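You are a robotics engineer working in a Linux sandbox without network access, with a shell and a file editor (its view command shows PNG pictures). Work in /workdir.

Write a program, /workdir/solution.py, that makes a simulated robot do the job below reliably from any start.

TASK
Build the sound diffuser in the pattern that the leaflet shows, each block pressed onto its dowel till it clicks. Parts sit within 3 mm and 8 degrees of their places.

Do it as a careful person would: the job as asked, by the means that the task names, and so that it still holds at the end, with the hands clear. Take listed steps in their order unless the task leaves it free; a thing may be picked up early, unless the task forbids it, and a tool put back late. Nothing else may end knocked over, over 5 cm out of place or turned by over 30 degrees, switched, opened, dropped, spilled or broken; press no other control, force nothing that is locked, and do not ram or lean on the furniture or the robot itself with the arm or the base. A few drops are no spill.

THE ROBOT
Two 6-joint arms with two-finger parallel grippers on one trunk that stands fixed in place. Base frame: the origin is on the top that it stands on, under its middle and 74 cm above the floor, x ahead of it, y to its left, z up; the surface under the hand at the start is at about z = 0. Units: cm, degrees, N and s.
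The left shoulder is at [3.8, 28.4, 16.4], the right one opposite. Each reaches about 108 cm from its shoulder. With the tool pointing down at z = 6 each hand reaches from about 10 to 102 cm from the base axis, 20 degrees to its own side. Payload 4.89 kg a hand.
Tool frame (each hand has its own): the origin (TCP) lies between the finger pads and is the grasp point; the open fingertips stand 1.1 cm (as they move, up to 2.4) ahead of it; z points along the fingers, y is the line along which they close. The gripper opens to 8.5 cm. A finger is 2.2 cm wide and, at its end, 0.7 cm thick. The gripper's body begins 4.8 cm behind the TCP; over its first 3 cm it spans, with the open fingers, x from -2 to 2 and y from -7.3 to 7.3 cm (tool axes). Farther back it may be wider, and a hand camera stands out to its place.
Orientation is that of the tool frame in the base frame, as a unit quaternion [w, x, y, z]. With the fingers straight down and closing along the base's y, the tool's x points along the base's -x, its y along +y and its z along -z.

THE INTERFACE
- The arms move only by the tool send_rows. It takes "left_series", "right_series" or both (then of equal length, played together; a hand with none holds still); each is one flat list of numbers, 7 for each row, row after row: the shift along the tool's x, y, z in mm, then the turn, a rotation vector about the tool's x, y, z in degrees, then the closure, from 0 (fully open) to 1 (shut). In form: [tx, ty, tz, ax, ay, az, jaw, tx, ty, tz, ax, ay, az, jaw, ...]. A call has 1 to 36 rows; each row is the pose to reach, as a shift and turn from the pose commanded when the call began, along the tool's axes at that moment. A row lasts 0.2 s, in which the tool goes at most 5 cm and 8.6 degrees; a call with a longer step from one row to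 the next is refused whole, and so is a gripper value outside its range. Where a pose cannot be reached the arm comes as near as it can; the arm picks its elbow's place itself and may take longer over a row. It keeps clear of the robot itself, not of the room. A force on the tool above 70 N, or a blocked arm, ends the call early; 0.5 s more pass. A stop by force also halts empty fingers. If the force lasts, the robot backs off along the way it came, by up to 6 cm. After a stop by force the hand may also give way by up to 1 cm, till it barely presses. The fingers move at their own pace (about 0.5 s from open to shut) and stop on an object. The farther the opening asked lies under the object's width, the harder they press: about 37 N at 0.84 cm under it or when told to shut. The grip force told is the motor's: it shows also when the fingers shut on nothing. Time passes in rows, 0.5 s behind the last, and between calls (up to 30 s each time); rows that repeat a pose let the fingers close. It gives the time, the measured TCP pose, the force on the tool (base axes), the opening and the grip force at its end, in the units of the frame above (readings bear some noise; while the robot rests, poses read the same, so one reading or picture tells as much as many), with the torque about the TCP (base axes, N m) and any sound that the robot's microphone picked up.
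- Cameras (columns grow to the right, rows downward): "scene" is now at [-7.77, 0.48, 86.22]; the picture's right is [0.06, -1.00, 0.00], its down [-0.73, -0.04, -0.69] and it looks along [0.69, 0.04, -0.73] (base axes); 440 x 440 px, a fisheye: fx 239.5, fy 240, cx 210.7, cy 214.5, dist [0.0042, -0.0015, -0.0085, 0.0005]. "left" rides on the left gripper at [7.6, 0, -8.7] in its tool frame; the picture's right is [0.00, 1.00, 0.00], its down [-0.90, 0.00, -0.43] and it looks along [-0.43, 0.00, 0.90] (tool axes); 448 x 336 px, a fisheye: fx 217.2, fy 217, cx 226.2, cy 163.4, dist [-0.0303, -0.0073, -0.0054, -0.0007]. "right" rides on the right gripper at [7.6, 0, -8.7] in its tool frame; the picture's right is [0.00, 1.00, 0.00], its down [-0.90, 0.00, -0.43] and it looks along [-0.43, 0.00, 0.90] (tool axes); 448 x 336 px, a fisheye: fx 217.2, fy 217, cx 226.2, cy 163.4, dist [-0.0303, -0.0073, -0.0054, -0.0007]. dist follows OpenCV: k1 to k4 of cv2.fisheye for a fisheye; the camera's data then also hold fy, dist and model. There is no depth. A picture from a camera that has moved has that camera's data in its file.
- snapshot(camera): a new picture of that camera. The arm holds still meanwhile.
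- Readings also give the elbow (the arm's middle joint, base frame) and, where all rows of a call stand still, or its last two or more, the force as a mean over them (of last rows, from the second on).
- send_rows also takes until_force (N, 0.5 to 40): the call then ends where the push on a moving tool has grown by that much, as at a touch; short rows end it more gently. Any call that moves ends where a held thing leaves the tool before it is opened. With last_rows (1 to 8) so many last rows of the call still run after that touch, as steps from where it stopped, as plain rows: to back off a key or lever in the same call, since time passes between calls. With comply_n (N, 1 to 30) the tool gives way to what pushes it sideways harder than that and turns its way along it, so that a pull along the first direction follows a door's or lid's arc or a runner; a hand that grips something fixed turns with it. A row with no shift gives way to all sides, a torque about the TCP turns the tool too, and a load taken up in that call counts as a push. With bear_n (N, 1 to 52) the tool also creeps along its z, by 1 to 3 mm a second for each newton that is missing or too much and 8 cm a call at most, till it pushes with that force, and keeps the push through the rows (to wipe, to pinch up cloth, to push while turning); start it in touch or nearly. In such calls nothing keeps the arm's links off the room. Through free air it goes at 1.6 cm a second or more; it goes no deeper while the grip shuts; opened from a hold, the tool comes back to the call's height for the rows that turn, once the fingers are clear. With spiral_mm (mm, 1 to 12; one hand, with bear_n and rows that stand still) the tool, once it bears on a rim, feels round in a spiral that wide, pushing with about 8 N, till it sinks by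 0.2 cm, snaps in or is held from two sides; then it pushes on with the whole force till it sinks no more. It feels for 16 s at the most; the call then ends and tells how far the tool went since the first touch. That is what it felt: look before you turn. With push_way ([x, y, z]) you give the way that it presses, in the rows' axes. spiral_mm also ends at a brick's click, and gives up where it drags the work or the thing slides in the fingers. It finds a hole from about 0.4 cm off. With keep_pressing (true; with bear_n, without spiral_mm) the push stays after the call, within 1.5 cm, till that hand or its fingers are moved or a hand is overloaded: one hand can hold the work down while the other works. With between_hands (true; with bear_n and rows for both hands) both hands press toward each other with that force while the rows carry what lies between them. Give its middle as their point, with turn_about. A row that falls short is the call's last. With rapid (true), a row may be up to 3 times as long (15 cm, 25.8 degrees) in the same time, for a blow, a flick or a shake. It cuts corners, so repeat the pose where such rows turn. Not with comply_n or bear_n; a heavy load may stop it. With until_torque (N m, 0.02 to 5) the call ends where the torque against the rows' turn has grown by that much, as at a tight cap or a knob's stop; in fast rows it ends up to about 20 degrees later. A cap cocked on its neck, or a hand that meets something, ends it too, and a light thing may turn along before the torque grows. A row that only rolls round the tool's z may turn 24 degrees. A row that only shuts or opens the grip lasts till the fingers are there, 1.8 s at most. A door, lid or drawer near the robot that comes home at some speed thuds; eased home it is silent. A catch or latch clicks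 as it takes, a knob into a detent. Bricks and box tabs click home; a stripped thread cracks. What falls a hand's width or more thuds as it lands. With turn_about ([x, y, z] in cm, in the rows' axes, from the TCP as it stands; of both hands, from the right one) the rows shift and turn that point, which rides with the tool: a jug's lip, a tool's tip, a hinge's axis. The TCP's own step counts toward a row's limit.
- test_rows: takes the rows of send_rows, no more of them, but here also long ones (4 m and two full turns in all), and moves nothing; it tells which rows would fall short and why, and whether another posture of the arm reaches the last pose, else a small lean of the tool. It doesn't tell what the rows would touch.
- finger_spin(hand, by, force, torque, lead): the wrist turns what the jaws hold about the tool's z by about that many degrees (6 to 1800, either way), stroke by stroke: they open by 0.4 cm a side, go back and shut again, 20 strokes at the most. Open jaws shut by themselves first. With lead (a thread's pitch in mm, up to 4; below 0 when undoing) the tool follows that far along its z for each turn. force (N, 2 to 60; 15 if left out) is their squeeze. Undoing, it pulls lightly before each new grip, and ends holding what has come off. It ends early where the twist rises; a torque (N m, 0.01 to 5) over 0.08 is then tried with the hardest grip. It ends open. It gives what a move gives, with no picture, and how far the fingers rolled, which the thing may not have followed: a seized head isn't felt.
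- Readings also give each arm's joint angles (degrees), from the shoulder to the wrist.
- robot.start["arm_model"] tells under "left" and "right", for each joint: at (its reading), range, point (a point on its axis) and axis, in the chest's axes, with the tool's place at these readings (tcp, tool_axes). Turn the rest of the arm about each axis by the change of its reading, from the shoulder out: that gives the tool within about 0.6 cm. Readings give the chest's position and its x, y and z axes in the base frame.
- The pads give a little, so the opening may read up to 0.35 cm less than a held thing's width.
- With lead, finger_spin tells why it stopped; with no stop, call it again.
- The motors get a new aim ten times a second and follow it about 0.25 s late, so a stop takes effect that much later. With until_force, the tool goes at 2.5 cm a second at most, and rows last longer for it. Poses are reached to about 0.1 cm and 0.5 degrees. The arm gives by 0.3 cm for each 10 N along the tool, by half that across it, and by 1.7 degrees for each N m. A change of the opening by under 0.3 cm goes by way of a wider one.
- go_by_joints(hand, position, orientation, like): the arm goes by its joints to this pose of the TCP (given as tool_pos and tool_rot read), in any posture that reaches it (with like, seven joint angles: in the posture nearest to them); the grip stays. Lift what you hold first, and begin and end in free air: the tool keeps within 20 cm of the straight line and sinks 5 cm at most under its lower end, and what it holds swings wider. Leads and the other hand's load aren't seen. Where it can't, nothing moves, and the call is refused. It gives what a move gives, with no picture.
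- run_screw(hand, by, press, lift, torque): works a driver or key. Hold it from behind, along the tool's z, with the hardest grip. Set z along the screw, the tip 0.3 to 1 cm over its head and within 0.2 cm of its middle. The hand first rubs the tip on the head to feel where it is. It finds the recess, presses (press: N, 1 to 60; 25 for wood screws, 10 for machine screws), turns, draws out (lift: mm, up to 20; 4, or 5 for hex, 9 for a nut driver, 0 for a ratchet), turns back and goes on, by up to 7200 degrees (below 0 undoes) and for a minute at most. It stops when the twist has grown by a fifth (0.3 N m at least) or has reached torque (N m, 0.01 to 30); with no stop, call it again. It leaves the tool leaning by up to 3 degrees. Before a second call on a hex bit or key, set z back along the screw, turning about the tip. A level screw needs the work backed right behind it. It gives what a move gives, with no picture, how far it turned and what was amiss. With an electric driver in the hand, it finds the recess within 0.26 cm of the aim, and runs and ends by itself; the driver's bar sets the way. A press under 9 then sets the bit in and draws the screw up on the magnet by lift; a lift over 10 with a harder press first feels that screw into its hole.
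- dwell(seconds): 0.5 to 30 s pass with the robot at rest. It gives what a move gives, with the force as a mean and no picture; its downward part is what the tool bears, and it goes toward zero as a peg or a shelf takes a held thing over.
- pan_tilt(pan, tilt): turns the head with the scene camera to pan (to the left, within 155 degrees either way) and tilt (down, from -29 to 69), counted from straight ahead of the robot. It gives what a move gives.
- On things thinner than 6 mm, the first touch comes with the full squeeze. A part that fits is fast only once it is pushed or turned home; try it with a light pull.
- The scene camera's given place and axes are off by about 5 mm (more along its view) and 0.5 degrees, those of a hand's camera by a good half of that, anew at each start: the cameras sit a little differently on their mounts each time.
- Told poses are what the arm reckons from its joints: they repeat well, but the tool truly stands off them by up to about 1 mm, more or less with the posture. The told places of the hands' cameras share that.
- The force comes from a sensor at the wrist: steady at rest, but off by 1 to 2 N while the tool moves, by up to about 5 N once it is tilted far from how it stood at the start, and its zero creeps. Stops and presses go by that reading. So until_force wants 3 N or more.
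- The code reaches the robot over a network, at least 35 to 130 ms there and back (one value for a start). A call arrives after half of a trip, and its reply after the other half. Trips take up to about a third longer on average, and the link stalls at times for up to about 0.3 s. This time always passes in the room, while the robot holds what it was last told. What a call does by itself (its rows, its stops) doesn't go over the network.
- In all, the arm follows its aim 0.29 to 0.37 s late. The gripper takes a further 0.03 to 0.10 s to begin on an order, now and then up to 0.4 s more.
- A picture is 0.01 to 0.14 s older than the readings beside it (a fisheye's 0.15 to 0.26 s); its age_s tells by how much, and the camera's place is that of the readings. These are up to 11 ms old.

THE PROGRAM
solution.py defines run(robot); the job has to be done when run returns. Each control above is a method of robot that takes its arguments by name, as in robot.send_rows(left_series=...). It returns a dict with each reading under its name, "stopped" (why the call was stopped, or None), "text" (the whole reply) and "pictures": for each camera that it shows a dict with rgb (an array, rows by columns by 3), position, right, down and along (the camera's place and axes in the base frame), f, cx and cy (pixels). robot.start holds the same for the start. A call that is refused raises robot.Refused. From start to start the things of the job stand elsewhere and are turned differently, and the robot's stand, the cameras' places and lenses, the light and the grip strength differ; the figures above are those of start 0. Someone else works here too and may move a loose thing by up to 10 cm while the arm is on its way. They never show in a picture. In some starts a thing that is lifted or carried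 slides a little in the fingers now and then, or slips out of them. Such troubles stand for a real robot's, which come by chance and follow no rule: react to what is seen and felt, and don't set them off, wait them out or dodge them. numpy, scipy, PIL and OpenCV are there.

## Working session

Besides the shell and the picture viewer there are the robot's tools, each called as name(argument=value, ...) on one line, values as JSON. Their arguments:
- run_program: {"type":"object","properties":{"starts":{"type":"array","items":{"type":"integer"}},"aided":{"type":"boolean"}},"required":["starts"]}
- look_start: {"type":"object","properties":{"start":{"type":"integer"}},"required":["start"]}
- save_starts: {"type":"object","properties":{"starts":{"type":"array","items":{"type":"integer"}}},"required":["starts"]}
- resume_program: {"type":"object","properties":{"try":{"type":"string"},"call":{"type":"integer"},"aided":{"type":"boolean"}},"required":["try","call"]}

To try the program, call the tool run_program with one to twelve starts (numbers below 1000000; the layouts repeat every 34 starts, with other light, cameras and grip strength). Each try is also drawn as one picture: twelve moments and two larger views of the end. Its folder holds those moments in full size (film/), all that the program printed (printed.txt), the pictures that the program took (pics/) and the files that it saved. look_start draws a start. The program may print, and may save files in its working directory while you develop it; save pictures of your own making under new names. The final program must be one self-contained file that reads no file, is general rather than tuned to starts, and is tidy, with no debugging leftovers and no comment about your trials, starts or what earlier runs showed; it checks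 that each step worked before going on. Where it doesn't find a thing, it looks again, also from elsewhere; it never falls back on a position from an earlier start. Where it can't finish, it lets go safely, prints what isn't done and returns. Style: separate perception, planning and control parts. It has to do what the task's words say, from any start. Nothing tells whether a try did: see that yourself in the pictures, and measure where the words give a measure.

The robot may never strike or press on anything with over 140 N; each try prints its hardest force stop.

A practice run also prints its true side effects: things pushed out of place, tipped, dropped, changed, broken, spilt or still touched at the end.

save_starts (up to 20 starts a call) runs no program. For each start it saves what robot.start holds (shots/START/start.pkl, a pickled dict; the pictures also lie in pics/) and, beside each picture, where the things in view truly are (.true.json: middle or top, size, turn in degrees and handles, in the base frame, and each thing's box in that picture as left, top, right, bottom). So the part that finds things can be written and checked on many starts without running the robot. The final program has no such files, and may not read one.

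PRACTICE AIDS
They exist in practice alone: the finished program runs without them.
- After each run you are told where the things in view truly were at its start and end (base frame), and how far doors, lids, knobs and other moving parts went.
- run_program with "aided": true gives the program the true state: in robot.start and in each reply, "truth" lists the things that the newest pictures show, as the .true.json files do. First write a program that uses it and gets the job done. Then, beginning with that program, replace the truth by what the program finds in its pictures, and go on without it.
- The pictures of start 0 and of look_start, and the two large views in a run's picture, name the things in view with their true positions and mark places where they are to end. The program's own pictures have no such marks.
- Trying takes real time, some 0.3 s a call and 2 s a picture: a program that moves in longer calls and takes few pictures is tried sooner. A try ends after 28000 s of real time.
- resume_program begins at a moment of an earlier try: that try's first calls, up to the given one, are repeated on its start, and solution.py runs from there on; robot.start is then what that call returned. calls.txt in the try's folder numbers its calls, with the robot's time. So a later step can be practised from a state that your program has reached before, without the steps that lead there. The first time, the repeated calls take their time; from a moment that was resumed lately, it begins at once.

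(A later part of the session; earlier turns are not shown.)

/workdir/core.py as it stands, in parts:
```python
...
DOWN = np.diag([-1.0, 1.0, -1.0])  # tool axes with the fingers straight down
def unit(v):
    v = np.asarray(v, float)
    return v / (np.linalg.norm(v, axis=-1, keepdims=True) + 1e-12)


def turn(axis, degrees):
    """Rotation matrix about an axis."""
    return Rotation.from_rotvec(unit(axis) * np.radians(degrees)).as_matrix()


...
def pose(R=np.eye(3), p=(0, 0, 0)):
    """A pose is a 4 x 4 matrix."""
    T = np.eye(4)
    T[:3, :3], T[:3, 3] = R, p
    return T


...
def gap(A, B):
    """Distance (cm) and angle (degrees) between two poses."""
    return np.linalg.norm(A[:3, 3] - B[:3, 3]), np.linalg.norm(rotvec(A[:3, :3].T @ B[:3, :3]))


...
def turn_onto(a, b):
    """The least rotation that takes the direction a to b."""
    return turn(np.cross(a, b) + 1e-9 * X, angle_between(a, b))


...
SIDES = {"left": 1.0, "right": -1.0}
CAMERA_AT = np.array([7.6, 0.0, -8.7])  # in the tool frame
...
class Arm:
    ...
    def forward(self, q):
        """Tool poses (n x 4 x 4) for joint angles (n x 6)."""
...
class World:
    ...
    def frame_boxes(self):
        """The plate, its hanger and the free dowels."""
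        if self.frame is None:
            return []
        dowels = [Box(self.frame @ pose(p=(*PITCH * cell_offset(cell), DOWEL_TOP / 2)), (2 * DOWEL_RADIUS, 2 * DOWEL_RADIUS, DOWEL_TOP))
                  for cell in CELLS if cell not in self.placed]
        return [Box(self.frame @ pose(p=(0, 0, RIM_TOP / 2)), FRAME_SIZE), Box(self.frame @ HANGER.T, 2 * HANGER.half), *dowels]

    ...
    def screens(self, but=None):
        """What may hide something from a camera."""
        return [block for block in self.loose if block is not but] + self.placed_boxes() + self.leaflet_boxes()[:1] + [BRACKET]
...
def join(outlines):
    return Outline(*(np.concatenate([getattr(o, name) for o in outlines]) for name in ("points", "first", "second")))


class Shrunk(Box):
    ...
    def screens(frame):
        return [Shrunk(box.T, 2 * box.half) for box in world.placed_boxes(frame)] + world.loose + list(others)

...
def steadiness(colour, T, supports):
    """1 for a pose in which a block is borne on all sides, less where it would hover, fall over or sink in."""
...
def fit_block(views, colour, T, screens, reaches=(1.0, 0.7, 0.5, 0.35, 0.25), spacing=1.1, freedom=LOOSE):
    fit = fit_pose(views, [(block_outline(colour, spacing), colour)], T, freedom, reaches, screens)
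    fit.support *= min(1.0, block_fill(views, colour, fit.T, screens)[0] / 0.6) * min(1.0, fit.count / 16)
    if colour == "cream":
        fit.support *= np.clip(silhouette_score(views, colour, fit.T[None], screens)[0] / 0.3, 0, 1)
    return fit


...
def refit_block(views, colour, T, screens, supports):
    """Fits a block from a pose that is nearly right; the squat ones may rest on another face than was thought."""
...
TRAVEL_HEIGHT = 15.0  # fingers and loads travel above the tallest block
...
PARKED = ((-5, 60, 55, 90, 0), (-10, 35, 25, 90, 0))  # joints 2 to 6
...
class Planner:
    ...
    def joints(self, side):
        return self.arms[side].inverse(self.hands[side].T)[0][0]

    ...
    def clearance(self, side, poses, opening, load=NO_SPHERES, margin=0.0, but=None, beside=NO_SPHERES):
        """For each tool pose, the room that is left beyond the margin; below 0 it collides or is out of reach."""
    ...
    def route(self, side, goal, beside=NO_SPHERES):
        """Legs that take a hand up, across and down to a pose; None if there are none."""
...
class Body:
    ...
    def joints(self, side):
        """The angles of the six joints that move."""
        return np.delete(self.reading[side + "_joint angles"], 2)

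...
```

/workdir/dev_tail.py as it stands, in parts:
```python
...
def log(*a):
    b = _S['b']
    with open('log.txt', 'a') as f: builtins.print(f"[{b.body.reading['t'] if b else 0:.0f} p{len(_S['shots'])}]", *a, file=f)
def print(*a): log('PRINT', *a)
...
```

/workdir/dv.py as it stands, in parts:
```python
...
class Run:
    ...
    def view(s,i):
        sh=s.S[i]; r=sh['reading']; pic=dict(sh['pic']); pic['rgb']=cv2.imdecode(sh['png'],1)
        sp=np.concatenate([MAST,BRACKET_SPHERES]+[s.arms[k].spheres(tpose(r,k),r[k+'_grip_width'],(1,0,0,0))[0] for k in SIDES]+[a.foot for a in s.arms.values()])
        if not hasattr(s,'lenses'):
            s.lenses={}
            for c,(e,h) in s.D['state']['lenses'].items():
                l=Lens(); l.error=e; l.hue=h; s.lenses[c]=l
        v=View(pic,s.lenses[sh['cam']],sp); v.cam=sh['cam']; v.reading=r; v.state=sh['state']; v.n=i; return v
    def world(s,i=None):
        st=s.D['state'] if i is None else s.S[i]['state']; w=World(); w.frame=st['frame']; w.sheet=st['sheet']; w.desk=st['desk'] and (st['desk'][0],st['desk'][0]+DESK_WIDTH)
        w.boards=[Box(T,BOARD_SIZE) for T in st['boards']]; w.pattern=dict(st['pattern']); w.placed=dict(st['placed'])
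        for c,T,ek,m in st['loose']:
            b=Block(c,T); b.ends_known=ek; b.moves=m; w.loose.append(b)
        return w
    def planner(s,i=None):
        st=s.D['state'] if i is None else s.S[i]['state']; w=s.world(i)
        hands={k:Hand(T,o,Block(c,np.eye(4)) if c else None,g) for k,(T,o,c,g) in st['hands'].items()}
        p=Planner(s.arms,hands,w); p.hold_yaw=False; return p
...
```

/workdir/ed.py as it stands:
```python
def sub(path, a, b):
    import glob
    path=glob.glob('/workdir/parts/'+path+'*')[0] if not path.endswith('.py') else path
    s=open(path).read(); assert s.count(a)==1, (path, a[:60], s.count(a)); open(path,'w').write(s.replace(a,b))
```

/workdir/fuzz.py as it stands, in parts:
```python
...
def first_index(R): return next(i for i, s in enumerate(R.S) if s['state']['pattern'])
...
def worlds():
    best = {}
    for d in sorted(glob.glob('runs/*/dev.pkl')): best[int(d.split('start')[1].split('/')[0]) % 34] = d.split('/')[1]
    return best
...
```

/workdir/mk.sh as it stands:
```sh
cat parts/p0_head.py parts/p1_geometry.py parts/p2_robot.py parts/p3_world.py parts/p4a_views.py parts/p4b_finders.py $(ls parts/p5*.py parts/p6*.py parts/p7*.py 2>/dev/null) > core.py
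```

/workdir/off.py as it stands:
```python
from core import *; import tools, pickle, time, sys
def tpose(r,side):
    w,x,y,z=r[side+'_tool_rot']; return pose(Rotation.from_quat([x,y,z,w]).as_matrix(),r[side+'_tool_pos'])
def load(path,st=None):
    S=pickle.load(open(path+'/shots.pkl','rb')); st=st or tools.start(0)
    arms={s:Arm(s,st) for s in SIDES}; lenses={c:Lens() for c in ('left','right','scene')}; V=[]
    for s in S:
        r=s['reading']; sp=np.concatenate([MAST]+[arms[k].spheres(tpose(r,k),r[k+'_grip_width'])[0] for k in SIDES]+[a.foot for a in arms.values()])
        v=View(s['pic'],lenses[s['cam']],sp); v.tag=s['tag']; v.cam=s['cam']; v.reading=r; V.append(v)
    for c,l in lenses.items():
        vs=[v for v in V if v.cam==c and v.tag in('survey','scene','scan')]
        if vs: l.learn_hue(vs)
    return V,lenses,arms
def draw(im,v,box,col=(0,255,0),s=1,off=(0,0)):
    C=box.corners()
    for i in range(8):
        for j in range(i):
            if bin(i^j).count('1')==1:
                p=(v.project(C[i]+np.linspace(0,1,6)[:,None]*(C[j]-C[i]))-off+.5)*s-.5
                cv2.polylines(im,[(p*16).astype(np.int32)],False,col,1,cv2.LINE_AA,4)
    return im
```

```bash
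cd /workdir && cat parts/p6_control.py | sed -n 1,260p
```

```text
# ======================================================================================
# Control
# ======================================================================================
class Setback(Exception):
    """A step didn't work out; the job looks again and plans anew."""


class Stuck(Exception):
    """The job can't go on."""


def paced(start, leg, stride):
    """One pose for each row along a leg: at most `stride` cm or its like in degrees, and eased at both ends."""
    path = [start, *leg]
    lengths = np.cumsum([0] + [max(d, a / 1.65, 1e-6) for d, a in map(gap, path, path[1:])])
    if lengths[-1] < 1e-3:
        return []
    pace = np.ones(int(np.ceil(lengths[-1] / stride)) + 1)
    pace[[0, -1]] = 0.5
    marks = np.cumsum(pace) / pace.sum() * lengths[-1]
    after = np.minimum(np.searchsorted(lengths, marks), len(path) - 1)
    return [blend(path[i - 1], path[i], (mark - lengths[i - 1]) / (lengths[i] - lengths[i - 1])) for mark, i in zip(marks, after)]


class Body:
    """Moves the arms and takes the pictures."""

    def __init__(self, robot):
        self.robot, self.reading = robot, robot.start
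        self.arms = {side: Arm(side, robot.start) for side in SIDES}
        self.hands = {side: Hand(self.measured(side)) for side in SIDES}
        self.lenses = {camera: Lens() for camera in (*SIDES, "scene")}
        self.jaws = dict.fromkeys(SIDES, 0.0)
        self.clicked = False

    def measured(self, side):
        w, x, y, z = self.reading[side + "_tool_rot"]
        return pose(Rotation.from_quat([x, y, z, w]).as_matrix(), self.reading[side + "_tool_pos"])

    def joints(self, side):
        """The angles of the six joints that move."""
        return np.delete(self.reading[side + "_joint angles"], 2)

    def width(self, side):
        return self.reading[side + "_grip_width"]

    def holds_block(self, side):
        return self.jaws[side] == 1 and abs(self.width(side) - WIDTH) < 0.4

    def send(self, side, poses, **options):
        """One call of rows; tells whether it ran to its end."""
        hand = self.hands[side]
        rows = []
        for T in poses:
            step = inverse(hand.T) @ T
            rows += [*(10 * step[:3, 3]), *rotvec(step[:3, :3]), self.jaws[side]]
        try:
            self.reading = self.robot.send_rows(**{side + "_series": [float(value) for value in rows]}, **options)
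        except self.robot.Refused as refusal:
            raise Setback(f"a move was refused: {refusal}")
        self.clicked |= "snap" in str(self.reading.get("heard"))
        stopped = self.reading["stopped"]
        hand.T = self.measured(side) if stopped or "bear_n" in options else poses[-1]
        return not stopped

    def follow(self, side, legs, stride=4.6, **options):
        """Runs along legs of poses; tells whether the hand got to their end."""
        poses = [self.hands[side].T]
        for leg in legs:
            poses += paced(poses[-1], leg, stride)
        poses = poses[1:] + poses[-1:]
        while poses:
            count = 1
            while count < min(36, len(poses)) and gap(self.hands[side].T, poses[count])[1] < 100:
                count += 1
            if not self.send(side, poses[:count], **options):
                return False
            poses = poses[count:]
        return True

    def travel(self, side, legs, stride=4.6):
        """Runs along legs through free air."""
        arrived = self.follow(side, legs, stride)
        hand = self.hands[side]
        distance, angle = gap(self.measured(side), hand.T)
        if distance > 0.15 or angle > 0.8:
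            hand.T = self.measured(side)
        if not arrived or distance > 1.5 or angle > 5:
            raise Setback(f"the {side} hand didn't arrive: {self.reading['stopped']}")

    def set_joints(self, side, q):
        """Goes by the joints to these angles."""
        T = self.arms[side].forward(np.array([q]))[0]
        try:
            self.reading = self.robot.go_by_joints(hand=side, position=T[:3, 3].tolist(), like=np.insert(q, 2, 0).tolist(),
                                                   orientation=np.roll(Rotation.from_matrix(T[:3, :3]).as_quat(), 1).tolist())
        except self.robot.Refused as refusal:
            raise Setback(f"a move was refused: {refusal}")
        self.hands[side].T = self.measured(side)
        if np.abs(self.joints(side) - q).max() > 20:
            raise Setback(f"the {side} arm didn't take its posture")

    def feel(self, side, poses, force, stride=0.5):
        """Runs slowly along poses; tells whether the hand met that force on the way."""
        return not self.follow(side, [poses], stride, until_force=force)

    def bear_down(self, side, poses, force, **options):
        down = [float(value) for value in -Z @ self.hands[side].T[:3, :3]]
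        self.send(side, poses, bear_n=force, push_way=down, **options)

    def search_hole(self, side):
        """Feels round for the dowel with the held block, and presses it on."""
        self.bear_down(side, [self.hands[side].T] * 5, 12, spiral_mm=4)

    def wipe(self, side, slide):
        """Slides the hand on the level, with a light push down."""
        T = self.hands[side].T
        self.bear_down(side, [T] * 4 + paced(T, [shifted(T, slide)], 0.55), 6)

    def relax(self, side):
        """Takes the push off the hand, which stays where it is."""
        self.send(side, [self.measured(side)] * 2)

    def grip(self, side, opening):
        self.jaws[side] = 1 - opening / FULL_OPENING
        self.send(side, [self.hands[side].T])
        self.hands[side].opening = WIDTH if self.holds_block(side) else max(opening, self.width(side))

    def turn_head(self, pan, tilt_down):
        self.reading = self.robot.pan_tilt(pan=pan, tilt=tilt_down)

    def view(self, camera, picture):
        spheres = [MAST, BRACKET_SPHERES]
        for side, arm in self.arms.items():
            spheres += [arm.foot, arm.spheres(self.measured(side), self.width(side), bulk=(1, 0, 0, 0))[0]]
        return View(picture, self.lenses[camera], np.concatenate(spheres))

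    def look(self, camera):
        return self.view(camera, self.robot.snapshot(camera=camera)["pictures"][camera])


def go(body, planner, move):
    """Runs the route of a move, once the other arm has made way for all of it."""
    idle, needed = other(move.side), planner.swept(move)
    in_the_way = sphere_gap(planner.body_spheres(idle), needed) < ARM_GAP
    if in_the_way or not planner.is_parked(idle):
        legs = planner.parking(idle, needed)
        if legs:
            body.travel(idle, legs)
    try:
        if sphere_gap(planner.body_spheres(idle), needed) < ARM_GAP:
            body.travel(move.side, planner.parking(move.side) or [])
            raise Setback(f"the {idle} arm can't make way")
        body.travel(move.side, move.legs)
    except Setback:
        planner.failures.append((move.side, move.ready if move.goal is None else move.goal))
        raise
```

```bash
cd /workdir && cat parts/p2_robot.py; cat fuzz.py
```

```text
# ======================================================================================
# The robot's shape and kinematics
# ======================================================================================
SIDES = {"left": 1.0, "right": -1.0}
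CAMERA_AT = np.array([7.6, 0.0, -8.7])  # in the tool frame
FULL_OPENING = 8.5
SHOULDER_RADIUS = 8.65
BULK = (2.2, 3.4, 1.4, 1.0)  # by this much the shoulder, upper arm, forearm and wrist are stouter than they look
FOOT_BULK = 1.9


def tip_lead(opening):
    """How far the fingertips stand ahead of the TCP; the fingers swing on 5.7 cm links."""
    return 1.1 + np.sqrt(5.715 ** 2 - (3.76 - (FULL_OPENING - opening) / 2) ** 2) - 4.3


@functools.lru_cache(maxsize=None)
def gripper_spheres(opening):
    """Spheres that cover the gripper and its camera, in the tool frame: (pads), (all else)."""
    half, tip = opening / 2, tip_lead(opening)
    crank = (5.5 + 0.1 * opening, -5.7 - 0.3 * opening)
    pads, rest = [], [bead((0, 0, -13.5), (0, 0, -16), 4.0), bead((4.5, 0, -11.5), (6.5, 0, -10.7), 0.9),
                      [(8.15, 0, -9.9, 2.0)]]
    for s in (-1, 1):
        for x in (-0.7, 0, 0.7):
            pads.append(bead((x, s * (half + 0.4), tip - 0.4), (x, s * (half + 0.55), tip - 3.6), 0.42, 0.8))
        for x in (-1, 1):
            rest.append(bead((0.6 * x, s * (half + 1.0), tip - 4.4), (0.6 * x, s * (half + 2.1), tip - 5.0), 0.85, 1.3))
            rest.append(bead((0.6 * x, s * (half + 2.1), tip - 6.2), (0.6 * x, s * crank[0], crank[1]), 0.9, 1.5))
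            rest.append(bead((1.3 * x, s * (half + 0.7), tip - 4.7), (1.3 * x, s * 1.3, -7.6), 0.7, 1.5))
        rest.append([(0, s * 1.0, -6.3, 1.5), (0, s * 4.5, -8.2, 1.2)])
        rest.append(bead((s * 1.3, -2.4, -7.3), (s * 1.3, 2.4, -7.3), 1.3, 1.6))
    for radius, z in ((2.1, -9.0), (2.5, -11.0)):
        rest.append(np.column_stack([radius * compass(8) + z * Z, np.full(8, 1.5)]))
    return np.concatenate(pads), np.concatenate(rest)


MAST = np.concatenate([np.column_stack([3.1 * compass(8) + 1.5 * Z, np.full(8, 2.1)]), [(0, 0, 5.5, 4.0), (-6.5, 0, 9, 3.5)],
                       bead((0, 0, 12), (-9, 0, 78), 2.2, 3.0)])
BRACKET = Box.between((-6.5, -2.6, 9.0), (7.2, 2.6, 10.5))  # the plate that overhangs the mast's foot
BRACKET_SPHERES = np.concatenate([bead((-5, y, 9.75), (6.2, y, 9.75), 1.4) for y in (-1.5, 0, 1.5)])


class Arm:
    """Closed-form kinematics of one arm, with the elbow up and the wrist bent down."""

    def __init__(self, side, start):
        model = start["arm_model"][side]
        point, axis = np.array(model["point"]), np.array(model["axis"])
        self.sign = SIDES[side]
        self.base = point[0] + start["chest position"]
        inward = -self.sign * unit(axis[1])
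        self.shoulder_offset = (point[1] - point[0]) @ inward
        self.elbow_offset = (point[3] - point[0]) @ inward
        self.wrist_offset = (point[5] - point[0]) @ inward
        self.upper = np.linalg.norm(np.cross(point[3] - point[1], inward))
        self.fore = np.linalg.norm(point[4] - point[3])
        self.knuckle = abs((point[6] - point[5]) @ unit(axis[5]))
        self.hand = abs((np.array(model["tcp"]) - point[5]) @ unit(axis[6]))
        self.limits = np.delete(np.array(model["range"], float), 2, axis=0)
        self.foot = np.concatenate([bead(self.base - 15 * Z, self.base - 14 * Z, 7.6), bead(self.base - 10 * Z, self.base + 2 * Z, 6.0, 3)])

    def _axes(self, q):
        """Unit vectors along the links for joint angles q (n x 6, degrees)."""
        q = np.radians(q)
        yaw = -self.sign * q[:, 0]
        out = np.stack([np.cos(yaw), np.sin(yaw), 0 * yaw], -1)
        inward = self.sign * np.cross(out, Z)

        def leaning(a):
            return np.sin(a)[:, None] * out + np.cos(a)[:, None] * Z

        pitch = q[:, 1] + q[:, 2] - q[:, 3] + np.pi / 2
        along = np.sin(q[:, 4:5]) * leaning(pitch + np.pi / 2) + np.cos(q[:, 4:5]) * inward
        return inward, leaning(q[:, 1]), leaning(q[:, 1] + q[:, 2]), leaning(pitch), along

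    def forward(self, q):
        """Tool poses (n x 4 x 4) for joint angles (n x 6)."""
        inward, upper, fore, knuckle, along = self._axes(q)
        roll = np.radians(self.sign * q[:, 5:6])
        x = -np.cos(roll) * knuckle + np.sin(roll) * np.cross(along, knuckle)
        T = np.tile(np.eye(4), (len(q), 1, 1))
        T[:, :3, 0], T[:, :3, 1], T[:, :3, 2] = x, np.cross(along, x), along
        T[:, :3, 3] = (self.base + self.wrist_offset * inward + self.upper * upper + self.fore * fore
                       + self.knuckle * knuckle + self.hand * along)
        return T

    def inverse(self, T):
        """Joint angles for tool poses, and the degrees left to the nearest limit (below 0: out of reach)."""
        T = np.asarray(T).reshape(-1, 4, 4)
        along = T[:, :3, 2]
        wrist = T[:, :3, 3] - self.hand * along - self.base
        radius = np.hypot(wrist[:, 0], wrist[:, 1])
        swing = np.arcsin(np.clip(self.wrist_offset / (radius + 1e-9), -1, 1))
        yaw = np.arctan2(wrist[:, 1], wrist[:, 0]) + self.sign * swing
        out = np.stack([np.cos(yaw), np.sin(yaw), 0 * yaw], -1)
        inward = self.sign * np.cross(out, Z)
        bend = np.arccos(np.clip((along * inward).sum(-1), -1, 1))
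        pitch = np.arctan2(-along[:, 2], (along * out).sum(-1))
        knuckle = np.sin(pitch)[:, None] * out + np.cos(pitch)[:, None] * Z
        goal = wrist - self.knuckle * knuckle
        r, h = (goal * out).sum(-1), goal[:, 2]
        cosine = (r * r + h * h - self.upper ** 2 - self.fore ** 2) / (2 * self.upper * self.fore)
        elbow = np.arccos(np.clip(cosine, -1, 1))
        shoulder = np.arctan2(r, h) - np.arctan2(self.fore * np.sin(elbow), self.upper + self.fore * np.cos(elbow))
        x = T[:, :3, 0]
        roll = self.sign * np.arctan2((x * np.cross(along, knuckle)).sum(-1), -(x * knuckle).sum(-1))
        q = np.degrees(np.stack([-self.sign * yaw, shoulder, elbow, shoulder + elbow - pitch + np.pi / 2, bend, roll], -1))
        spare = np.minimum(q - self.limits[:, 0], self.limits[:, 1] - q).min(-1)
        singular = np.stack([80 - np.degrees(swing), q[:, 2] - 12, 72 - np.abs(q[:, 4] - 90)]).min(0)
        return q, np.minimum(spare, singular)

    def links(self, q, bulk=BULK):
        """Spheres that cover the links: (shoulder), (upper arm), (forearm), (wrist)."""
        inward, upper, fore, knuckle, along = self._axes(q)
        base = np.tile(self.base, (len(q), 1))
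        shoulder = base + self.shoulder_offset * inward
        top = shoulder + self.upper * upper
        elbow = base + self.elbow_offset * inward + self.upper * upper
        wrist = elbow + self.fore * fore
        cross = wrist + (self.wrist_offset - self.elbow_offset) * inward
        hub = cross + self.knuckle * knuckle
        groups = ([bead(base + 4 * inward, shoulder + 0.5 * inward, 6.2, 3)],
                  [bead(shoulder + 4 * upper, top, 5.2, 4)],
                  [bead(elbow, wrist, 3.9, 4), bead(elbow + inward, top + 1.5 * inward, 6.2, 4)],
                  [bead(wrist - 2 * inward, cross, 4.3, 3), bead(cross - 2 * knuckle, hub, 4.3, 3),
                   bead(hub - 2 * along, hub + 8 * along, 4.3, 3)])
        return [grown(np.concatenate(group, 1), by) for group, by in zip(groups, bulk)]

    def shoulder_ball(self, yaws):
        """Where the shoulder's bulk lies for each angle of the first joint; it reaches down to the taller blocks."""
        return self.base + self.shoulder_offset * self._axes(np.pad(yaws[:, None], ((0, 0), (0, 5))))[0]

    def spheres(self, poses, opening, bulk=BULK):
        """Spheres that cover all that moves of the arm, for each of the tool's poses."""
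        poses = np.reshape(poses, (-1, 4, 4))
        hand = moved_spheres(poses, np.concatenate(gripper_spheres(round(opening, 1))))
        return np.concatenate(self.links(self.inverse(poses)[0], bulk) + [hand], 1)


@dataclass
class Hand:
    T: np.ndarray  # the commanded pose
    opening: float = FULL_OPENING
    block: object = None  # what it holds
    grasp: np.ndarray = None  # the tool's pose in that block's axes
"""Planner-only simulation of the job on surveyed worlds, with random moves and drops."""
import os; os.environ['OMP_NUM_THREADS']='1'; os.environ['OPENBLAS_NUM_THREADS']='1'
from dv import *
import core, collections, traceback
class FBody(Body):
    def __init__(s, arms, hands):
        s.arms, s.hands, s.jaws, s.clicked, s.reading = arms, hands, dict.fromkeys(SIDES, 0.0), False, {'stopped': None}
    def measured(s, side): return s.hands[side].T
    def width(s, side): return s.hands[side].opening
    def send(s, side, poses, **o): s.hands[side].T = poses[-1]; return True
    def follow(s, side, legs, stride=4.6, **o): s.hands[side].T = legs[-1][-1]; return True
    def holds_block(s, side): return s.jaws[side] == 1
    def look(s, c): return None
    def wipe(s, side, d): s.hands[side].T = shifted(s.hands[side].T, d)
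    def feel(s, side, poses, force, stride=0.5):
        if force == 4: s.hands[side].T = shifted(poses[-1], 1.6 * Z); return True
        if force == 12: s.hands[side].T = shifted(poses[-1], 0.7 * Z); s.clicked = True; return True
        s.hands[side].T = poses[-1]; return False
class FScout(Scout):
    def survey(s): pass
    def find_blocks(s): pass
    def review(s, *a): pass
    def track_held(s, *a): pass
    def track_block(s, b, v):
        if not b.ends_known and b.turns_left() == 1 and s.rng.random() < 0.5: b.turn_ends()
        b.ends_known = True
    def seek_hole(s, b): b.ends_sought = True; s.track_block(b, None)
core.track_frame = lambda v, w, o=(): w.frame
def place(w, p, b, rng, near, radius, lying):
    others = [x for x in w.loose if x is not b] + w.frame_boxes() + w.placed_boxes() + w.leaflet_boxes()
    for _ in range(300):
        c = near[:2] + radius * rng.uniform(0.2, 1) * compass(360)[rng.integers(360)][:2]
        R = turn(Z, rng.uniform(0, 360)) @ (b.T[:3, :3] if lying is None else lying)
        if np.abs(R[2]).max() < 0.99: R = turn(Z, rng.uniform(0, 360))
        e = np.abs(R) @ b.half; T = pose(R, (*c, e[2])); pts = apply(T, block_outline(b.colour, 1.1).points)
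        on = [(Box(x.T, (*BOARD_SIZE[:2], 99)).distance(pts) < 0) for x in w.boards]
        if any(0 < o.mean() < 0.7 for o in on): continue
        if any(o.any() for o in on): T[2, 3] += 1.1; pts = pts + 1.1 * Z
        if not (12 < c[0] < 64 and w.desk[0] + 5 < c[1] < w.desk[1] - 5): continue
        if min(x.distance(pts).min() for x in others) < 0.3: continue
        if sphere_gap(np.column_stack([pts, 0 * pts[:, 0]]), np.concatenate([p.fixtures()] + [p.body_spheres(k) for k in SIDES])) < 1: continue
        if any(Box(T, 2 * b.half).distance(a.shoulder_ball(p.joints(k)[:1]))[0] < 8.7 for k, a in p.arms.items()): continue
        b.T = T; return
def first_index(R): return next(i for i, s in enumerate(R.S) if s['state']['pattern'])
def simulate(R, seed, verbose=False):
    rng = np.random.default_rng(seed); i = first_index(R); p = R.planner(i); w = p.world
    B = Builder.__new__(Builder); B.world, B.planner, B.body = w, p, FBody(p.arms, p.hands)
    B.scout = FScout(B.body, p, w); B.scout.rng = rng; B.misses = B.fresh_looks = 0
    n = collections.Counter(); take = B.take; msgs = []
    def _take(m):
        n['take'] += 1
        if verbose: print('take', m.side, m.block.colour, m.block.centre, m.block.turns_left(), round(tilt(m.goal)))
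        take(m)
        if seed and rng.random() < 0.12:
            h = p.hands[m.side]; b, h.block = h.block, None; B.body.grip(m.side, 8.5); h.T = shifted(h.T, max(0, 20 - h.T[2, 3]) * Z)
            place(w, p, b, rng, b.centre + rng.random() * (w.frame[:3, 3] - b.centre), 12, RESTING[rng.choice(4, p=(.15, .35, .35, .15))]); w.loose.append(b); b.moves = 0; n['drop'] += 1
        if n['take'] > 50: raise Stuck('loop')
    B.take = _take; drag = B.drag
    def _drag(m):
        n['take'] += 1; T = shifted(m.block.T, m.slide)
        if verbose: print('DRAG', m.side, m.block.colour, m.block.centre, m.slide, round(tilt(m.goal)))
        drag(m); m.block.T = T; msgs.append('drag')
    B.drag = _drag
    for c in COLOURS:
        for b in [b for b in w.loose if b.colour == c][3:]: w.loose.remove(b)
    if seed:
        for k in rng.choice(len(w.loose), 3, replace=False): place(w, p, w.loose[k], rng, w.loose[k].centre, 10, None)
    core.print = lambda *a: msgs.append(' '.join(map(str, a))) or (verbose and print(*a))
    t = time.process_time(); why = ''
    try: B.build()
    except Stuck as e: why = str(e) + ' ' + '; '.join(f"{b.colour}{b.centre.round()}t{b.turns_left()}" for b in w.loose if b.colour == w.due())
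    return B, f"placed {len(w.placed)} takes {n['take']} drops {n['drop']} setbacks {len(msgs)} cpu {time.process_time() - t:.0f} {why}"
def worlds():
    best = {}
    for d in sorted(glob.glob('runs/*/dev.pkl')): best[int(d.split('start')[1].split('/')[0]) % 34] = d.split('/')[1]
    return best
def job(a):
    name, seeds = a; R = Run(name); out = []
    for s in seeds:
        try: out.append((name, s, simulate(R, s)[1]))
        except Exception: out.append((name, s, 'CRASH ' + traceback.format_exc()[-300:]))
    return out
if __name__ == '__main__':
    import multiprocessing as mp
    seeds = range(int(sys.argv[1]), int(sys.argv[2])); W = worlds()
    names = [W[int(k)] for k in sys.argv[3:]] or [W[k] for k in sorted(W)]
    tot = []
    with mp.Pool(2) as P:
        for out in P.imap(job, [(n, seeds) for n in names]):
            for name, s, r in out:
                f = r.split(); tot.append(f)
                if f[0] == 'CRASH' or f[1] != '12' or int(f[3]) - 2 * int(f[5]) > 20 or int(f[7]) > 3: print(name, s, r, flush=True)
    ok = [f for f in tot if f[1] == '12']; print(len(ok), 'of', len(tot), 'mean takes', np.mean([int(f[3]) for f in ok]).round(1), 'cpu', np.mean([int(f[9]) for f in ok]).round())
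```

```bash
cd /workdir && sed -i 's/w.desk\[1\] - 5/w.desk[1] - 9/' fuzz.py && cat > t21.py <<'E'
from dv import *
R=Run('031_start103'); p=R.planner(67); side='right'; arm=p.arms[side]; hand=p.hands[side]
print(p.joints(side))
for shape in ((0,85,85,90),(-15,105,90,90),(-25,115,90,90),(-30,100,70,90),(-20,120,100,90),(-10,25,15,90),(-30,90,60,90)):
    q=np.array([(y,*shape,0) for y in range(-90,171,15)],float); T=arm.forward(q)
    print(shape,T[0,2,3].round(),np.hypot(*(T[0,:2,3]-arm.base[:2])).round(), np.array([p.clearance(side,arm.forward(np.array([(*qq[:5],r) for r in range(-170,171,34)])),8.5,margin=2).min() for qq in q]).round(1))
E
python3 t21.py
```

```text
[105.43  -6.32 135.78  86.88 122.32 -65.7 ]
(0, 85, 85, 90) 38.0 51.0 [ 3.   3.   3.   3.   3.   3.   3.   3.   3.   3.   3.   0.  -7.7 -4.   0.3  3.   3.  -9. ]
(-15, 105, 90, 90) 33.0 40.0 [-0.9 -0.9 -0.8  3.   3.   3.   3.   3.   3.   3.   3.  -3.9 -5.   1.4  3.   3.   3.  -9. ]
(-25, 115, 90, 90) 31.0 34.0 [-3.4 -2.4  2.9  3.   3.   3.   3.   3.   3.   3.   2.6 -4.1 -2.3  3.   3.   3.   3.  -9. ]
(-30, 100, 70, 90) 42.0 29.0 [ 3.   3.   3.   3.   3.   3.   3.   3.   3.   3.   3.   1.1  2.7  3.   3.   2.6  2.4 -9. ]
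(-20, 120, 100, 90) 25.0 37.0 [-8.8 -5.4 -0.8  3.   3.   3.   3.   3.   3.   3.   2.3 -3.9 -3.2  3.   3.   3.   3.  -9. ]
(-10, 25, 15, 90) 72.0 19.0 [ 3.  3.  3.  3.  3.  3.  3.  3.  3.  3.  3.  3.  3.  3.  3. -9. -9. -9.]
(-30, 90, 60, 90) 49.0 26.0 [ 3.   3.   3.   3.   3.   3.   3.   3.   3.   3.   3.   3.   3.   3.   3.   2.6 -9.  -9. ]
```

```bash
cd /workdir && cat > t22.py <<'E'
"""route connectivity fuzz"""
import os; os.environ['OMP_NUM_THREADS']='1'
from dv import *
import fuzz
W=fuzz.worlds(); rng=np.random.default_rng(int(sys.argv[1])); tot=0; bad=[]; bad2=[]; t0=time.time()
for k in sorted(W)[int(sys.argv[1])%3::3]:
    R=Run(W[k]); p=R.planner(fuzz.first_index(R))
    for side in SIDES:
        arm=p.arms[side]; park=arm.forward(np.array([(-15,*PARKED[0])],float))[0]
        if p.clearance(side,park,8.5,margin=2)[0]<0: continue
        poses=[]
        for _ in range(400):
            pt=np.array([rng.uniform(3,40),SIDES[side]*rng.uniform(-10,65),2.]); out=unit(Z+rng.normal(size=3)*(.45,.45,0))
            Rm=turn_onto(Z,out)@turn(Z,rng.uniform(0,360))@DOWN@turn(Y,15); T=pose(Rm,pt+rng.uniform(20,34)*out-Rm@CAMERA_AT)
            if p.clearance(side,T,8.5,margin=2)[0]>0: poses.append(T)
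            if len(poses)==14: break
        p.hands[side].opening=8.5; p.hands[side].block=None
        for A,B in zip(poses,poses[1:]):
            p.hands[side].T=A; tot+=1
            if not p.route(side,park): bad.append((k,side,p.joints(side).round().tolist(),A[:3,3].round().tolist()))
            elif not p.route(side,B):
                qa=p.joints(side).round().tolist(); p.hands[side].T=B
                if p.route(side,park): bad2.append((k,side,qa,p.joints(side).round().tolist()))
        p.hands[side].T=park
print(tot,len(bad),len(bad2),round(time.time()-t0))
for b in bad[:12]: print('park',b)
for b in bad2[:12]: print('pair',b)
E
python3 t22.py 0 & python3 t22.py 1 > /tmp/o1; wait; cat /tmp/o1
```

```text
299 5 6 13
park (3, 'left', [116.0, 10.0, 136.0, 85.0, 132.0, -9.0], [0.0, 24.0, 8.0])
park (6, 'left', [120.0, -6.0, 120.0, 87.0, 121.0, -78.0], [-10.0, 16.0, 20.0])
park (9, 'left', [118.0, -6.0, 126.0, 106.0, 128.0, -27.0], [-9.0, 11.0, 18.0])
park (12, 'left', [143.0, -10.0, 145.0, 97.0, 125.0, -46.0], [-6.0, 32.0, 9.0])
park (21, 'left', [130.0, -12.0, 139.0, 115.0, 136.0, -129.0], [-9.0, 17.0, 16.0])
pair (0, 'right', [71.0, 31.0, 78.0, 84.0, 126.0, -35.0], [91.0, -20.0, 151.0, 132.0, 120.0, -54.0])
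pair (6, 'right', [61.0, 24.0, 85.0, 99.0, 105.0, -53.0], [95.0, -26.0, 146.0, 97.0, 116.0, 17.0])
pair (6, 'right', [95.0, -26.0, 146.0, 97.0, 116.0, 17.0], [45.0, 20.0, 84.0, 80.0, 88.0, 97.0])
pair (18, 'left', [65.0, -43.0, 131.0, 71.0, 107.0, -74.0], [86.0, 34.0, 71.0, 72.0, 100.0, -131.0])
pair (27, 'left', [44.0, 31.0, 72.0, 75.0, 76.0, -84.0], [97.0, -26.0, 145.0, 105.0, 112.0, -132.0])
pair (27, 'left', [58.0, -7.0, 114.0, 85.0, 109.0, -21.0], [104.0, -26.0, 136.0, 109.0, 118.0, 70.0])
286 9 1 13
park (4, 'left', [90.0, -19.0, 139.0, 104.0, 115.0, -22.0], [3.0, 18.0, 13.0])
park (7, 'left', [113.0, -28.0, 151.0, 128.0, 135.0, -118.0], [-0.0, 18.0, 16.0])
park (10, 'left', [99.0, -20.0, 136.0, 108.0, 121.0, 13.0], [1.0, 15.0, 17.0])
park (13, 'left', [98.0, -12.0, 131.0, 84.0, 128.0, -28.0], [4.0, 19.0, 18.0])
park (13, 'right', [98.0, -6.0, 127.0, 81.0, 126.0, -61.0], [4.0, -18.0, 17.0])
park (19, 'left', [97.0, 6.0, 138.0, 96.0, 125.0, -23.0], [4.0, 23.0, 6.0])
park (19, 'left', [115.0, -1.0, 122.0, 92.0, 120.0, -9.0], [-8.0, 14.0, 16.0])
park (22, 'right', [103.0, -2.0, 127.0, 78.0, 107.0, -62.0], [-5.0, -24.0, 13.0])
park (25, 'right', [124.0, -19.0, 139.0, 125.0, 133.0, -100.0], [-9.0, -14.0, 20.0])
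pair (7, 'left', [71.0, 36.0, 70.0, 73.0, 108.0, 84.0], [86.0, -26.0, 152.0, 160.0, 113.0, 122.0])
```

```bash
cd /workdir && cat ed.py && cat > e30.py <<'E'
from ed import sub
sub('p5', """UPRIGHT = (-10, 25, 15, 90, 0)  # slim enough to turn past the mast
""", """UPRIGHT = (-10, 25, 15, 90, 0)  # slim enough to turn past the mast
DETOURS = ((0, 85, 85, 90), (-30, 90, 60, 90))  # joints 2 to 5: clear of the arm's own foot, and clear of the mast
""")
sub('p5', """        ways = ((TRAVEL_HEIGHT, False), (22, False), (30, False), (36, False), (22, True), (36, True))
""", """        ways = [*itertools.product((TRAVEL_HEIGHT, 22, 30, 36), [None]), *((height, shape) for shape in DETOURS for height in (22, 36))]
""")
sub('p5', """np.array([(yaw, 0, 85, 85, 90, roll) for yaw""", """np.array([(yaw, *detour, roll) for yaw""")
sub('p5', """                + 0.03 * np.maximum(-SIDES[side] * poses[:, 1, 3], 0))""", """                + 0.03 * np.maximum(-SIDES[side] * poses[:, 1, 3], 0) + 0.03 * np.maximum(q[:, 0] - 70, 0))""")
sub('p5', "far joint travel, reaching across, joints near their limits, past failures.", "far joint travel, joints near their limits, reaching across or back, past failures.")
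E
python3 e30.py && ./mk.sh && (python3 t22.py 0 & python3 t22.py 1 > /tmp/o1; wait; cat /tmp/o1); python3 why.py 031_start103 67;  python3 why.py 031_start103 -
```

```text
def sub(path, a, b):
    import glob
    path=glob.glob('/workdir/parts/'+path+'*')[0] if not path.endswith('.py') else path
    s=open(path).read(); assert s.count(a)==1, (path, a[:60], s.count(a)); open(path,'w').write(s.replace(a,b))
299 1 1 14
park (12, 'left', [143.0, -10.0, 145.0, 97.0, 125.0, -46.0], [-6.0, 32.0, 9.0])
pair (18, 'left', [65.0, -43.0, 131.0, 71.0, 107.0, -74.0], [86.0, 34.0, 71.0, 72.0, 100.0, -131.0])
286 4 1 15
park (4, 'left', [90.0, -19.0, 139.0, 104.0, 115.0, -22.0], [3.0, 18.0, 13.0])
park (7, 'left', [113.0, -28.0, 151.0, 128.0, 135.0, -118.0], [-0.0, 18.0, 16.0])
park (13, 'right', [98.0, -6.0, 127.0, 81.0, 126.0, -61.0], [4.0, -18.0, 17.0])
park (25, 'right', [124.0, -19.0, 139.0, 125.0, 133.0, -100.0], [-9.0, -14.0, 20.0])
pair (7, 'left', [71.0, 36.0, 70.0, 73.0, 108.0, 84.0], [86.0, -26.0, 152.0, 160.0, 113.0, 122.0])
(np.float64(-68.5), np.float64(52.5)) [ 53.1 -10.9   0. ]
orange [ 17.04 -47.23   3.85] [ 0. -0.  1.] False
left yaws (np.float64(-170.0), np.float64(170.0)) [-15.  -5.  60.  55.  90.  -0.]
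right yaws (np.float64(-170.0), np.float64(170.0)) [105.  -6. 136.  87. 122. -66.]
[(('left', 'reach'), 56), (('left', 'shut', -1), 20), (('left', 'shut', -2), 4), (('left', 'shut', -3), 40), (('right', 'OK'), 12), (('right', 'approach'), 7), (('right', 'reach'), 64), (('right', 'shut', -1), 10), (('right', 'shut', -2), 2), (('right', 'shut', -3), 24), (('right', 'shut', 0), 1)]
(np.float64(-68.5), np.float64(52.5)) [ 53.1 -10.9   0. ]
orange [ 17.04 -47.23   3.85] [ 0. -0.  1.] False
left yaws (np.float64(-170.0), np.float64(170.0)) [-15.  -5.  60.  55.  90.  -0.]
right yaws (np.float64(-170.0), np.float64(170.0)) [105.  -5.  60.  55.  90.  -0.]
[(('left', 'reach'), 56), (('left', 'shut', -1), 20), (('left', 'shut', -2), 4), (('left', 'shut', -3), 40), (('right', 'OK'), 12), (('right', 'approach'), 7), (('right', 'reach'), 64), (('right', 'shut', -1), 10), (('right', 'shut', -2), 2), (('right', 'shut', -3), 24), (('right', 'shut', 0), 1)]
```

```bash
cd /workdir && cat > e31.py <<'E'
from ed import sub
sub('p5', """        ways = [*itertools.product((TRAVEL_HEIGHT, 22, 30, 36), [None]), *((height, shape) for shape in DETOURS for height in (22, 36))]
""", """        ways = [(height, detour) for detour in (None, *DETOURS) for height in (TRAVEL_HEIGHT, 22, 30, 36)]
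""")
sub('p5', "0.03 * np.maximum(q[:, 0] - 70, 0))", "0.1 * np.maximum(q[:, 0] - 75, 0))")
E
python3 e31.py && ./mk.sh && (python3 t22.py 0 & python3 t22.py 1 > /tmp/o1; wait; cat /tmp/o1;  python3 t22.py 2 & python3 t22.py 3 > /tmp/o1; wait; cat /tmp/o1)
```

```text
299 1 1 15
park (12, 'left', [143.0, -10.0, 145.0, 97.0, 125.0, -46.0], [-6.0, 32.0, 9.0])
pair (18, 'left', [65.0, -43.0, 131.0, 71.0, 107.0, -74.0], [86.0, 34.0, 71.0, 72.0, 100.0, -131.0])
286 3 1 16
park (4, 'left', [90.0, -19.0, 139.0, 104.0, 115.0, -22.0], [3.0, 18.0, 13.0])
park (13, 'right', [98.0, -6.0, 127.0, 81.0, 126.0, -61.0], [4.0, -18.0, 17.0])
park (25, 'right', [124.0, -19.0, 139.0, 125.0, 133.0, -100.0], [-9.0, -14.0, 20.0])
pair (7, 'left', [71.0, 36.0, 70.0, 73.0, 108.0, 84.0], [86.0, -26.0, 152.0, 160.0, 113.0, 122.0])
286 3 1 15
park (5, 'right', [126.0, 2.0, 124.0, 75.0, 117.0, 14.0], [-9.0, -25.0, 15.0])
park (11, 'right', [119.0, 5.0, 115.0, 96.0, 130.0, -125.0], [-11.0, -7.0, 18.0])
park (23, 'left', [117.0, 17.0, 153.0, 209.0, 144.0, -76.0], [-5.0, 7.0, 13.0])
pair (5, 'left', [79.0, 23.0, 81.0, 80.0, 117.0, -24.0], [100.0, -11.0, 139.0, 106.0, 117.0, -36.0])
299 1 0 14
park (18, 'right', [89.0, -21.0, 131.0, 88.0, 121.0, 19.0], [5.0, -19.0, 20.0])
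```

```bash
cd /workdir && sed -n 330,420p parts/p4b_finders.py; cat dev_tail.py
```

```text
            if fit.support > 0.42 and clear_of_robot(block.centre) and could_rest(block, world, screens):
                block.T = settled(block, world)
                if block.T[2, 2] < 0:
                    block.turn_ends()
                found.append(block)
    return sorted(found, key=lambda block: -block.support)


def shows_edges(view, block, screens):
    """Whether a picture shows a block's edges at its place, whatever the shade does to its colour."""
    fit = fit_pose([view], [(block_outline(block.colour, 0.7), block.colour)], block.T, LOOSE, (0.5, 0.3, 0.25), screens)
    return fit.count >= 24 and fit.support > 0.8 and gap(fit.T, block.T)[0] < 0.5


def seems_gone(view, block, screens):
    """Whether a picture shows the block's place well, but not the block."""
    fill, seen = block_fill([view], block.colour, block.T, screens)
    if seen < 0.7 or np.linalg.norm(view.eye - block.centre) > 36 or angle_between(view.eye - block.centre, Z) > 50:
        return False
    fit = fit_block([view], block.colour, block.T, screens, (0.7, 0.5, 0.3))
    misfit = fit.count >= 16 and (fit.support < 0.3 or gap(fit.T, block.T)[0] > 1.3)
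    return (fill < 0.2 or misfit) and not shows_edges(view, block, screens)


def hole_contrast(view, block, end, screens):
    """By how much the middle of an end face (+1 or -1) is darker than the ring round it; None if not seen well."""
    face = block.T @ pose(p=(0, 0, end * block.half[2]))
    ring = compass(12)
    middles = grid(np.arange(-0.3, 0.31, 0.1), np.arange(-0.3, 0.31, 0.1), [0])[:, None]
    to_eye = view.eye - face[:3, 3]
    if (angle_between(to_eye, end * face[:3, 2]) > 58 or np.linalg.norm(to_eye) > 27
            or not view.sees(apply(face, ring), screens).all()):
        return None
    light = np.log(view.smooth.mean(-1) + 4)
    inner, outer = (view.sample(light, apply(face, middles + radius * ring)) for radius in (0.22, 0.85))
    return float((np.percentile(outer, 20, axis=1) - inner.mean(1)).max())


def fit_held(view, colour, T):
    """Fits the block in the fingers, where it can only slide along the pads or swing about the line between them."""
    def fit_from(start, swing, reaches):
        return fit_pose([view], [(block_outline(colour, 0.35), colour)], start, (0.6, 0.06, 0.6, 0.6, swing, 0.6), reaches)

    best = fit_from(T, 0.6, (0.35, 0.25, 0.15, 0.1))
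    for swing, pitches, lead in ((0.6, [0], 0.02), (6, [-14, 0, 14], 0.1)):
        if best.support < 0.8:
            fits = [fit_from(T @ pose(turn(Y, pitch), (x, 0, z)), swing, (0.8, 0.6, 0.4, 0.25, 0.15, 0.1))
                    for x, z, pitch in grid([-0.7, 0, 0.7], [-1.2, -0.4, 0.4], pitches)]
            rivals = [fit for fit in fits if fit.support > best.support + lead and fit.count > 0.7 * best.count
                      and gap(fit.T, T)[0] < 2.2]
            best = max(rivals, key=lambda fit: fit.support, default=best)
    return best


# ---------------- dev instrumentation
import pickle, time, traceback, builtins
np.set_printoptions(precision=2, suppress=True, linewidth=200)
_S = dict(shots=[], t0=time.time(), b=None, calls=0)
def log(*a):
    b = _S['b']
    with open('log.txt', 'a') as f: builtins.print(f"[{b.body.reading['t'] if b else 0:.0f} p{len(_S['shots'])}]", *a, file=f)
def print(*a): log('PRINT', *a)
def bs(b): return f"{b.colour}{b.centre} t{angle_between(b.T[:3,2],Z):.0f} s{b.support:.2f}"
def gs(g): return f"{g[:3,3]} {rotvec(g[:3,:3]@DOWN.T)}"
def spy(owner, name, after):
    f = getattr(owner, name) if owner else globals()[name]
    def g(*a, **k):
        t = time.process_time(); r = f(*a, **k); after(r, time.process_time() - t, *a, **k); return r
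    setattr(owner, name, g) if owner else globals().__setitem__(name, g)
def _state():
    b = _S['b']; w = b.world
    return dict(frame=w.frame, sheet=w.sheet, desk=w.desk, boards=[x.T for x in w.boards], loose=[(x.colour, x.T, x.ends_known, x.moves) for x in w.loose], pattern=dict(w.pattern), placed=dict(w.placed),
                hands={s: (h.T, h.opening, h.block.colour if h.block else None, h.grasp) for s, h in b.body.hands.items()}, lenses={c: (l.error, l.hue) for c, l in b.body.lenses.items()})
def _view(r, dt, self, camera, picture):
    r.n = len(_S['shots'])
    _S['shots'].append(dict(cam=camera, pic={k: v for k, v in picture.items() if k != 'rgb'}, png=cv2.imencode('.png', np.asarray(picture['rgb'], np.uint8))[1], tag='',
                            reading={k: v for k, v in self.reading.items() if k not in ('pictures', 'arm_model', 'truth', 'text')}, state=_state()))
spy(Body, 'view', _view)
def _send(r, dt, self, side, poses, **o):
    _S['calls'] += 1; R = self.reading
    if R['stopped'] or R.get('heard') or 'bear_n' in o: log('  send', side[0], o.get('until_force', 'spiral' if o else ''), 'p', R[side + '_tool_pos'], 'F', R[side + '_ft_force'], 'w', R[side + '_grip_width'], (R['stopped'] or '').replace('stopped in row', '').replace('the force on the tool changed', 'F')[:(150 if 'bear_n' in o else 24 if o else 90)], R.get('heard'))
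    elif gap(self.measured(side), poses[-1])[0] > 0.5: log('  SHORT', side[0], poses[-1][:3, 3], R[side + '_tool_pos'], R[side + '_joint angles'], R['text'][:200])
spy(Body, 'send', _send)
spy(Body, 'set_joints', lambda r, dt, s, side, q: log('  JOINTS', side[0], q, s.joints(side), s.reading[side + '_tool_pos'], s.reading['stopped']))
spy(Scout, 'check_shoulders', lambda r, dt, s: log('shoulders', [bs(b) for b in s.world.loose], [s.planner.free_yaws(k) for k in SIDES]))
spy(Scout, 'survey', lambda r, dt, s: log('survey', s.world.desk, s.world.frame[:2, 3], round(heading(s.world.frame[:, 0]), 1), ''.join(c[:3][-1] + c[0] for c in s.world.pattern.values()), [l.error[:3] for l in s.body.lenses.values()], '\n   ' + '\n   '.join(bs(b) for b in s.world.loose)))
spy(Scout, 'look_at', lambda r, dt, s, p, d, n=1, **k: log('look_at', np.array(p), d, len(r), 'of', n) if d < 43 or not r else 0)
spy(Scout, 'add_blocks', lambda r, dt, s, v, near=None, radius=0: log('add', near, {c: s.missing(c) for c in COLOURS if s.missing(c)}))
spy(Scout, 'lose', lambda r, dt, s, b: log('LOSE', bs(b)))
spy(Scout, 'find_frame', lambda r, dt, s: log('FINDFRAME', s.world.frame[:2, 3], round(heading(s.world.frame[:, 0]), 1)))
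spy(Scout, 'track_block', lambda r, dt, s, b, v: log('tracked', bs(b), b.ends_known, len(b.views)))
spy(None, 'hole_contrast', lambda r, dt, v, b, e, s: log('  hole', b.colour, e, round(r, 3), 't', round(angle_between(b.T[:3, 2], Z))) if r is not None else 0)
spy(None, 'fit_held', lambda r, dt, v, c, T: log('  held', c, round(r.support, 2), r.count, (inverse(T) @ r.T)[:3, 3], rotvec((inverse(T) @ r.T)[:3, :3])))
spy(None, 'track_frame', lambda r, dt, v, w, o=(): log('  frame', None if r is None else ((inverse(w.frame) @ r)[:2, 3], round(heading((inverse(w.frame) @ r)[:, 0]), 2)), round(fit_frame([v], w, w.frame if r is None else r, (.15,), o).support, 2)))
spy(Planner, 'next_pick', lambda r, dt, s: log('pick', r and (r.side, bs(r.block), r.opening, 'tilt', round(tilt(r.goal)), 'pitch', round(tilt(inverse(r.block.T) @ r.goal))), f'{dt:.1f}s'))
spy(Planner, 'set_down', lambda r, dt, s, side: log('set_down', r and (r.goal[:3, 3], round(tilt(r.goal))), f'{dt:.1f}s'))
spy(Planner, 'seating', lambda r, dt, s, side: log('NO SEATING', gs(s.hands[side].grasp)) if not r and tilt(s.hands[side].grasp) < 25 else 0)
spy(Builder, 'leave_on', lambda r, dt, s, side, cell: log('PLACED', cell, s.world.placed[cell], len(s.world.placed)))
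_po = Builder.press_on
def _p(self, move): _S['goal'] = move.goal; _S['sp'] = 0; return _po(self, move)
Builder.press_on = _p
_lo = Builder.leave_on
def _l(self, side, cell):
    if 'goal' in _S: log('  ERR', side[0], self.body.hands[side].block.colour, (inverse(_S['goal']) @ self.body.measured(side))[:3, 3], 'spirals', _S['sp'], 'pitch', round(tilt(self.body.hands[side].grasp)))
    return _lo(self, side, cell)
Builder.leave_on = _l
spy(Body, 'search_hole', lambda r, dt, s, side: _S.__setitem__('sp', _S['sp'] + 1))
_init = Builder.__init__
def _i(self, robot): _init(self, robot); _S['b'] = self
Builder.__init__ = _i
_fetch = Builder.fetch
def _f(self):
    if self.body.reading['t'] > 1500: raise Stuck('DEV LIMIT')
    return _fetch(self)
Builder.fetch = _f
_run = run
def run(robot):
    try: _run(robot)
    except Exception: log('CRASH', traceback.format_exc())
    log('END placed', len(_S['b'].world.placed), 'calls', _S['calls'], 'real', round(time.time() - _S['t0']), 'cpu', round(time.process_time()))
    pickle.dump(dict(shots=_S['shots'], state=_state()), open('dev.pkl', 'wb'))
```

```bash
cd /workdir && cat > t23.py <<'E'
"""replay single-picture tracking; list the cases where the old pose has more support than the chosen one"""
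import os; os.environ['OMP_NUM_THREADS']='1'
from dv import *
import re, multiprocessing as mp
def job(d):
    name=d.split('/')[1]; R=Run(name); out=[]; n=0
    for l in open(R.path+'/log.txt'):
        m=re.match(r'\[(\d+) p(\d+)\] tracked (\w+)\[(.*?)\]',l)
        if not m: continue
        i=int(m[2])-1; c=m[3]; pos=np.array(m[4].split(),float); w=R.world(i); v=R.view(i)
        b=min((b for b in w.loose if b.colour==c),key=lambda b:np.linalg.norm(b.centre-pos)); n+=1
        if np.linalg.norm(b.centre-pos)<0.45: continue
        scr=w.screens(b); sup=scr+w.boards+w.frame_boxes()
        fit=refit_block([v],c,b.T,scr,sup); kept=fit_block([v],c,b.T,scr,(0.4,0.3,0.25),0.7)
        out.append(f"{name} {i} {c} {b.centre} -> {fit.T[:3,3]} s{fit.support:.2f} st{steadiness(c,fit.T,sup)} | kept d{gap(kept.T,b.T)[0]:.2f} s{kept.support:.2f} st{steadiness(c,kept.T,sup)}"+(' <<<' if gap(kept.T,b.T)[0]<0.4 and kept.support>fit.support-0.06 else ''))
    return n,out
if __name__=='__main__':
    ds=[d for d in sorted(glob.glob('runs/*/dev.pkl')) if d.split('/')[1]>='021']
    N=0; A=[]
    with mp.Pool(2) as P:
        for n,out in P.imap(job,ds): N+=n; A+=out
    print(N,len(A)); print('\n'.join(a for a in A if '<<<' in a)); open('/tmp/t23.txt','w').write('\n'.join(A))
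E
time python3 t23.py
```

```text
1420 7
031_start103 44 orange [ 17.09 -47.33   3.85] -> [ 14.52 -45.91   2.51] s0.85 st1.0 | kept d0.09 s0.98 st0.72 <<<
real	0m5.794s
user	0m8.878s
sys	0m1.205s
```

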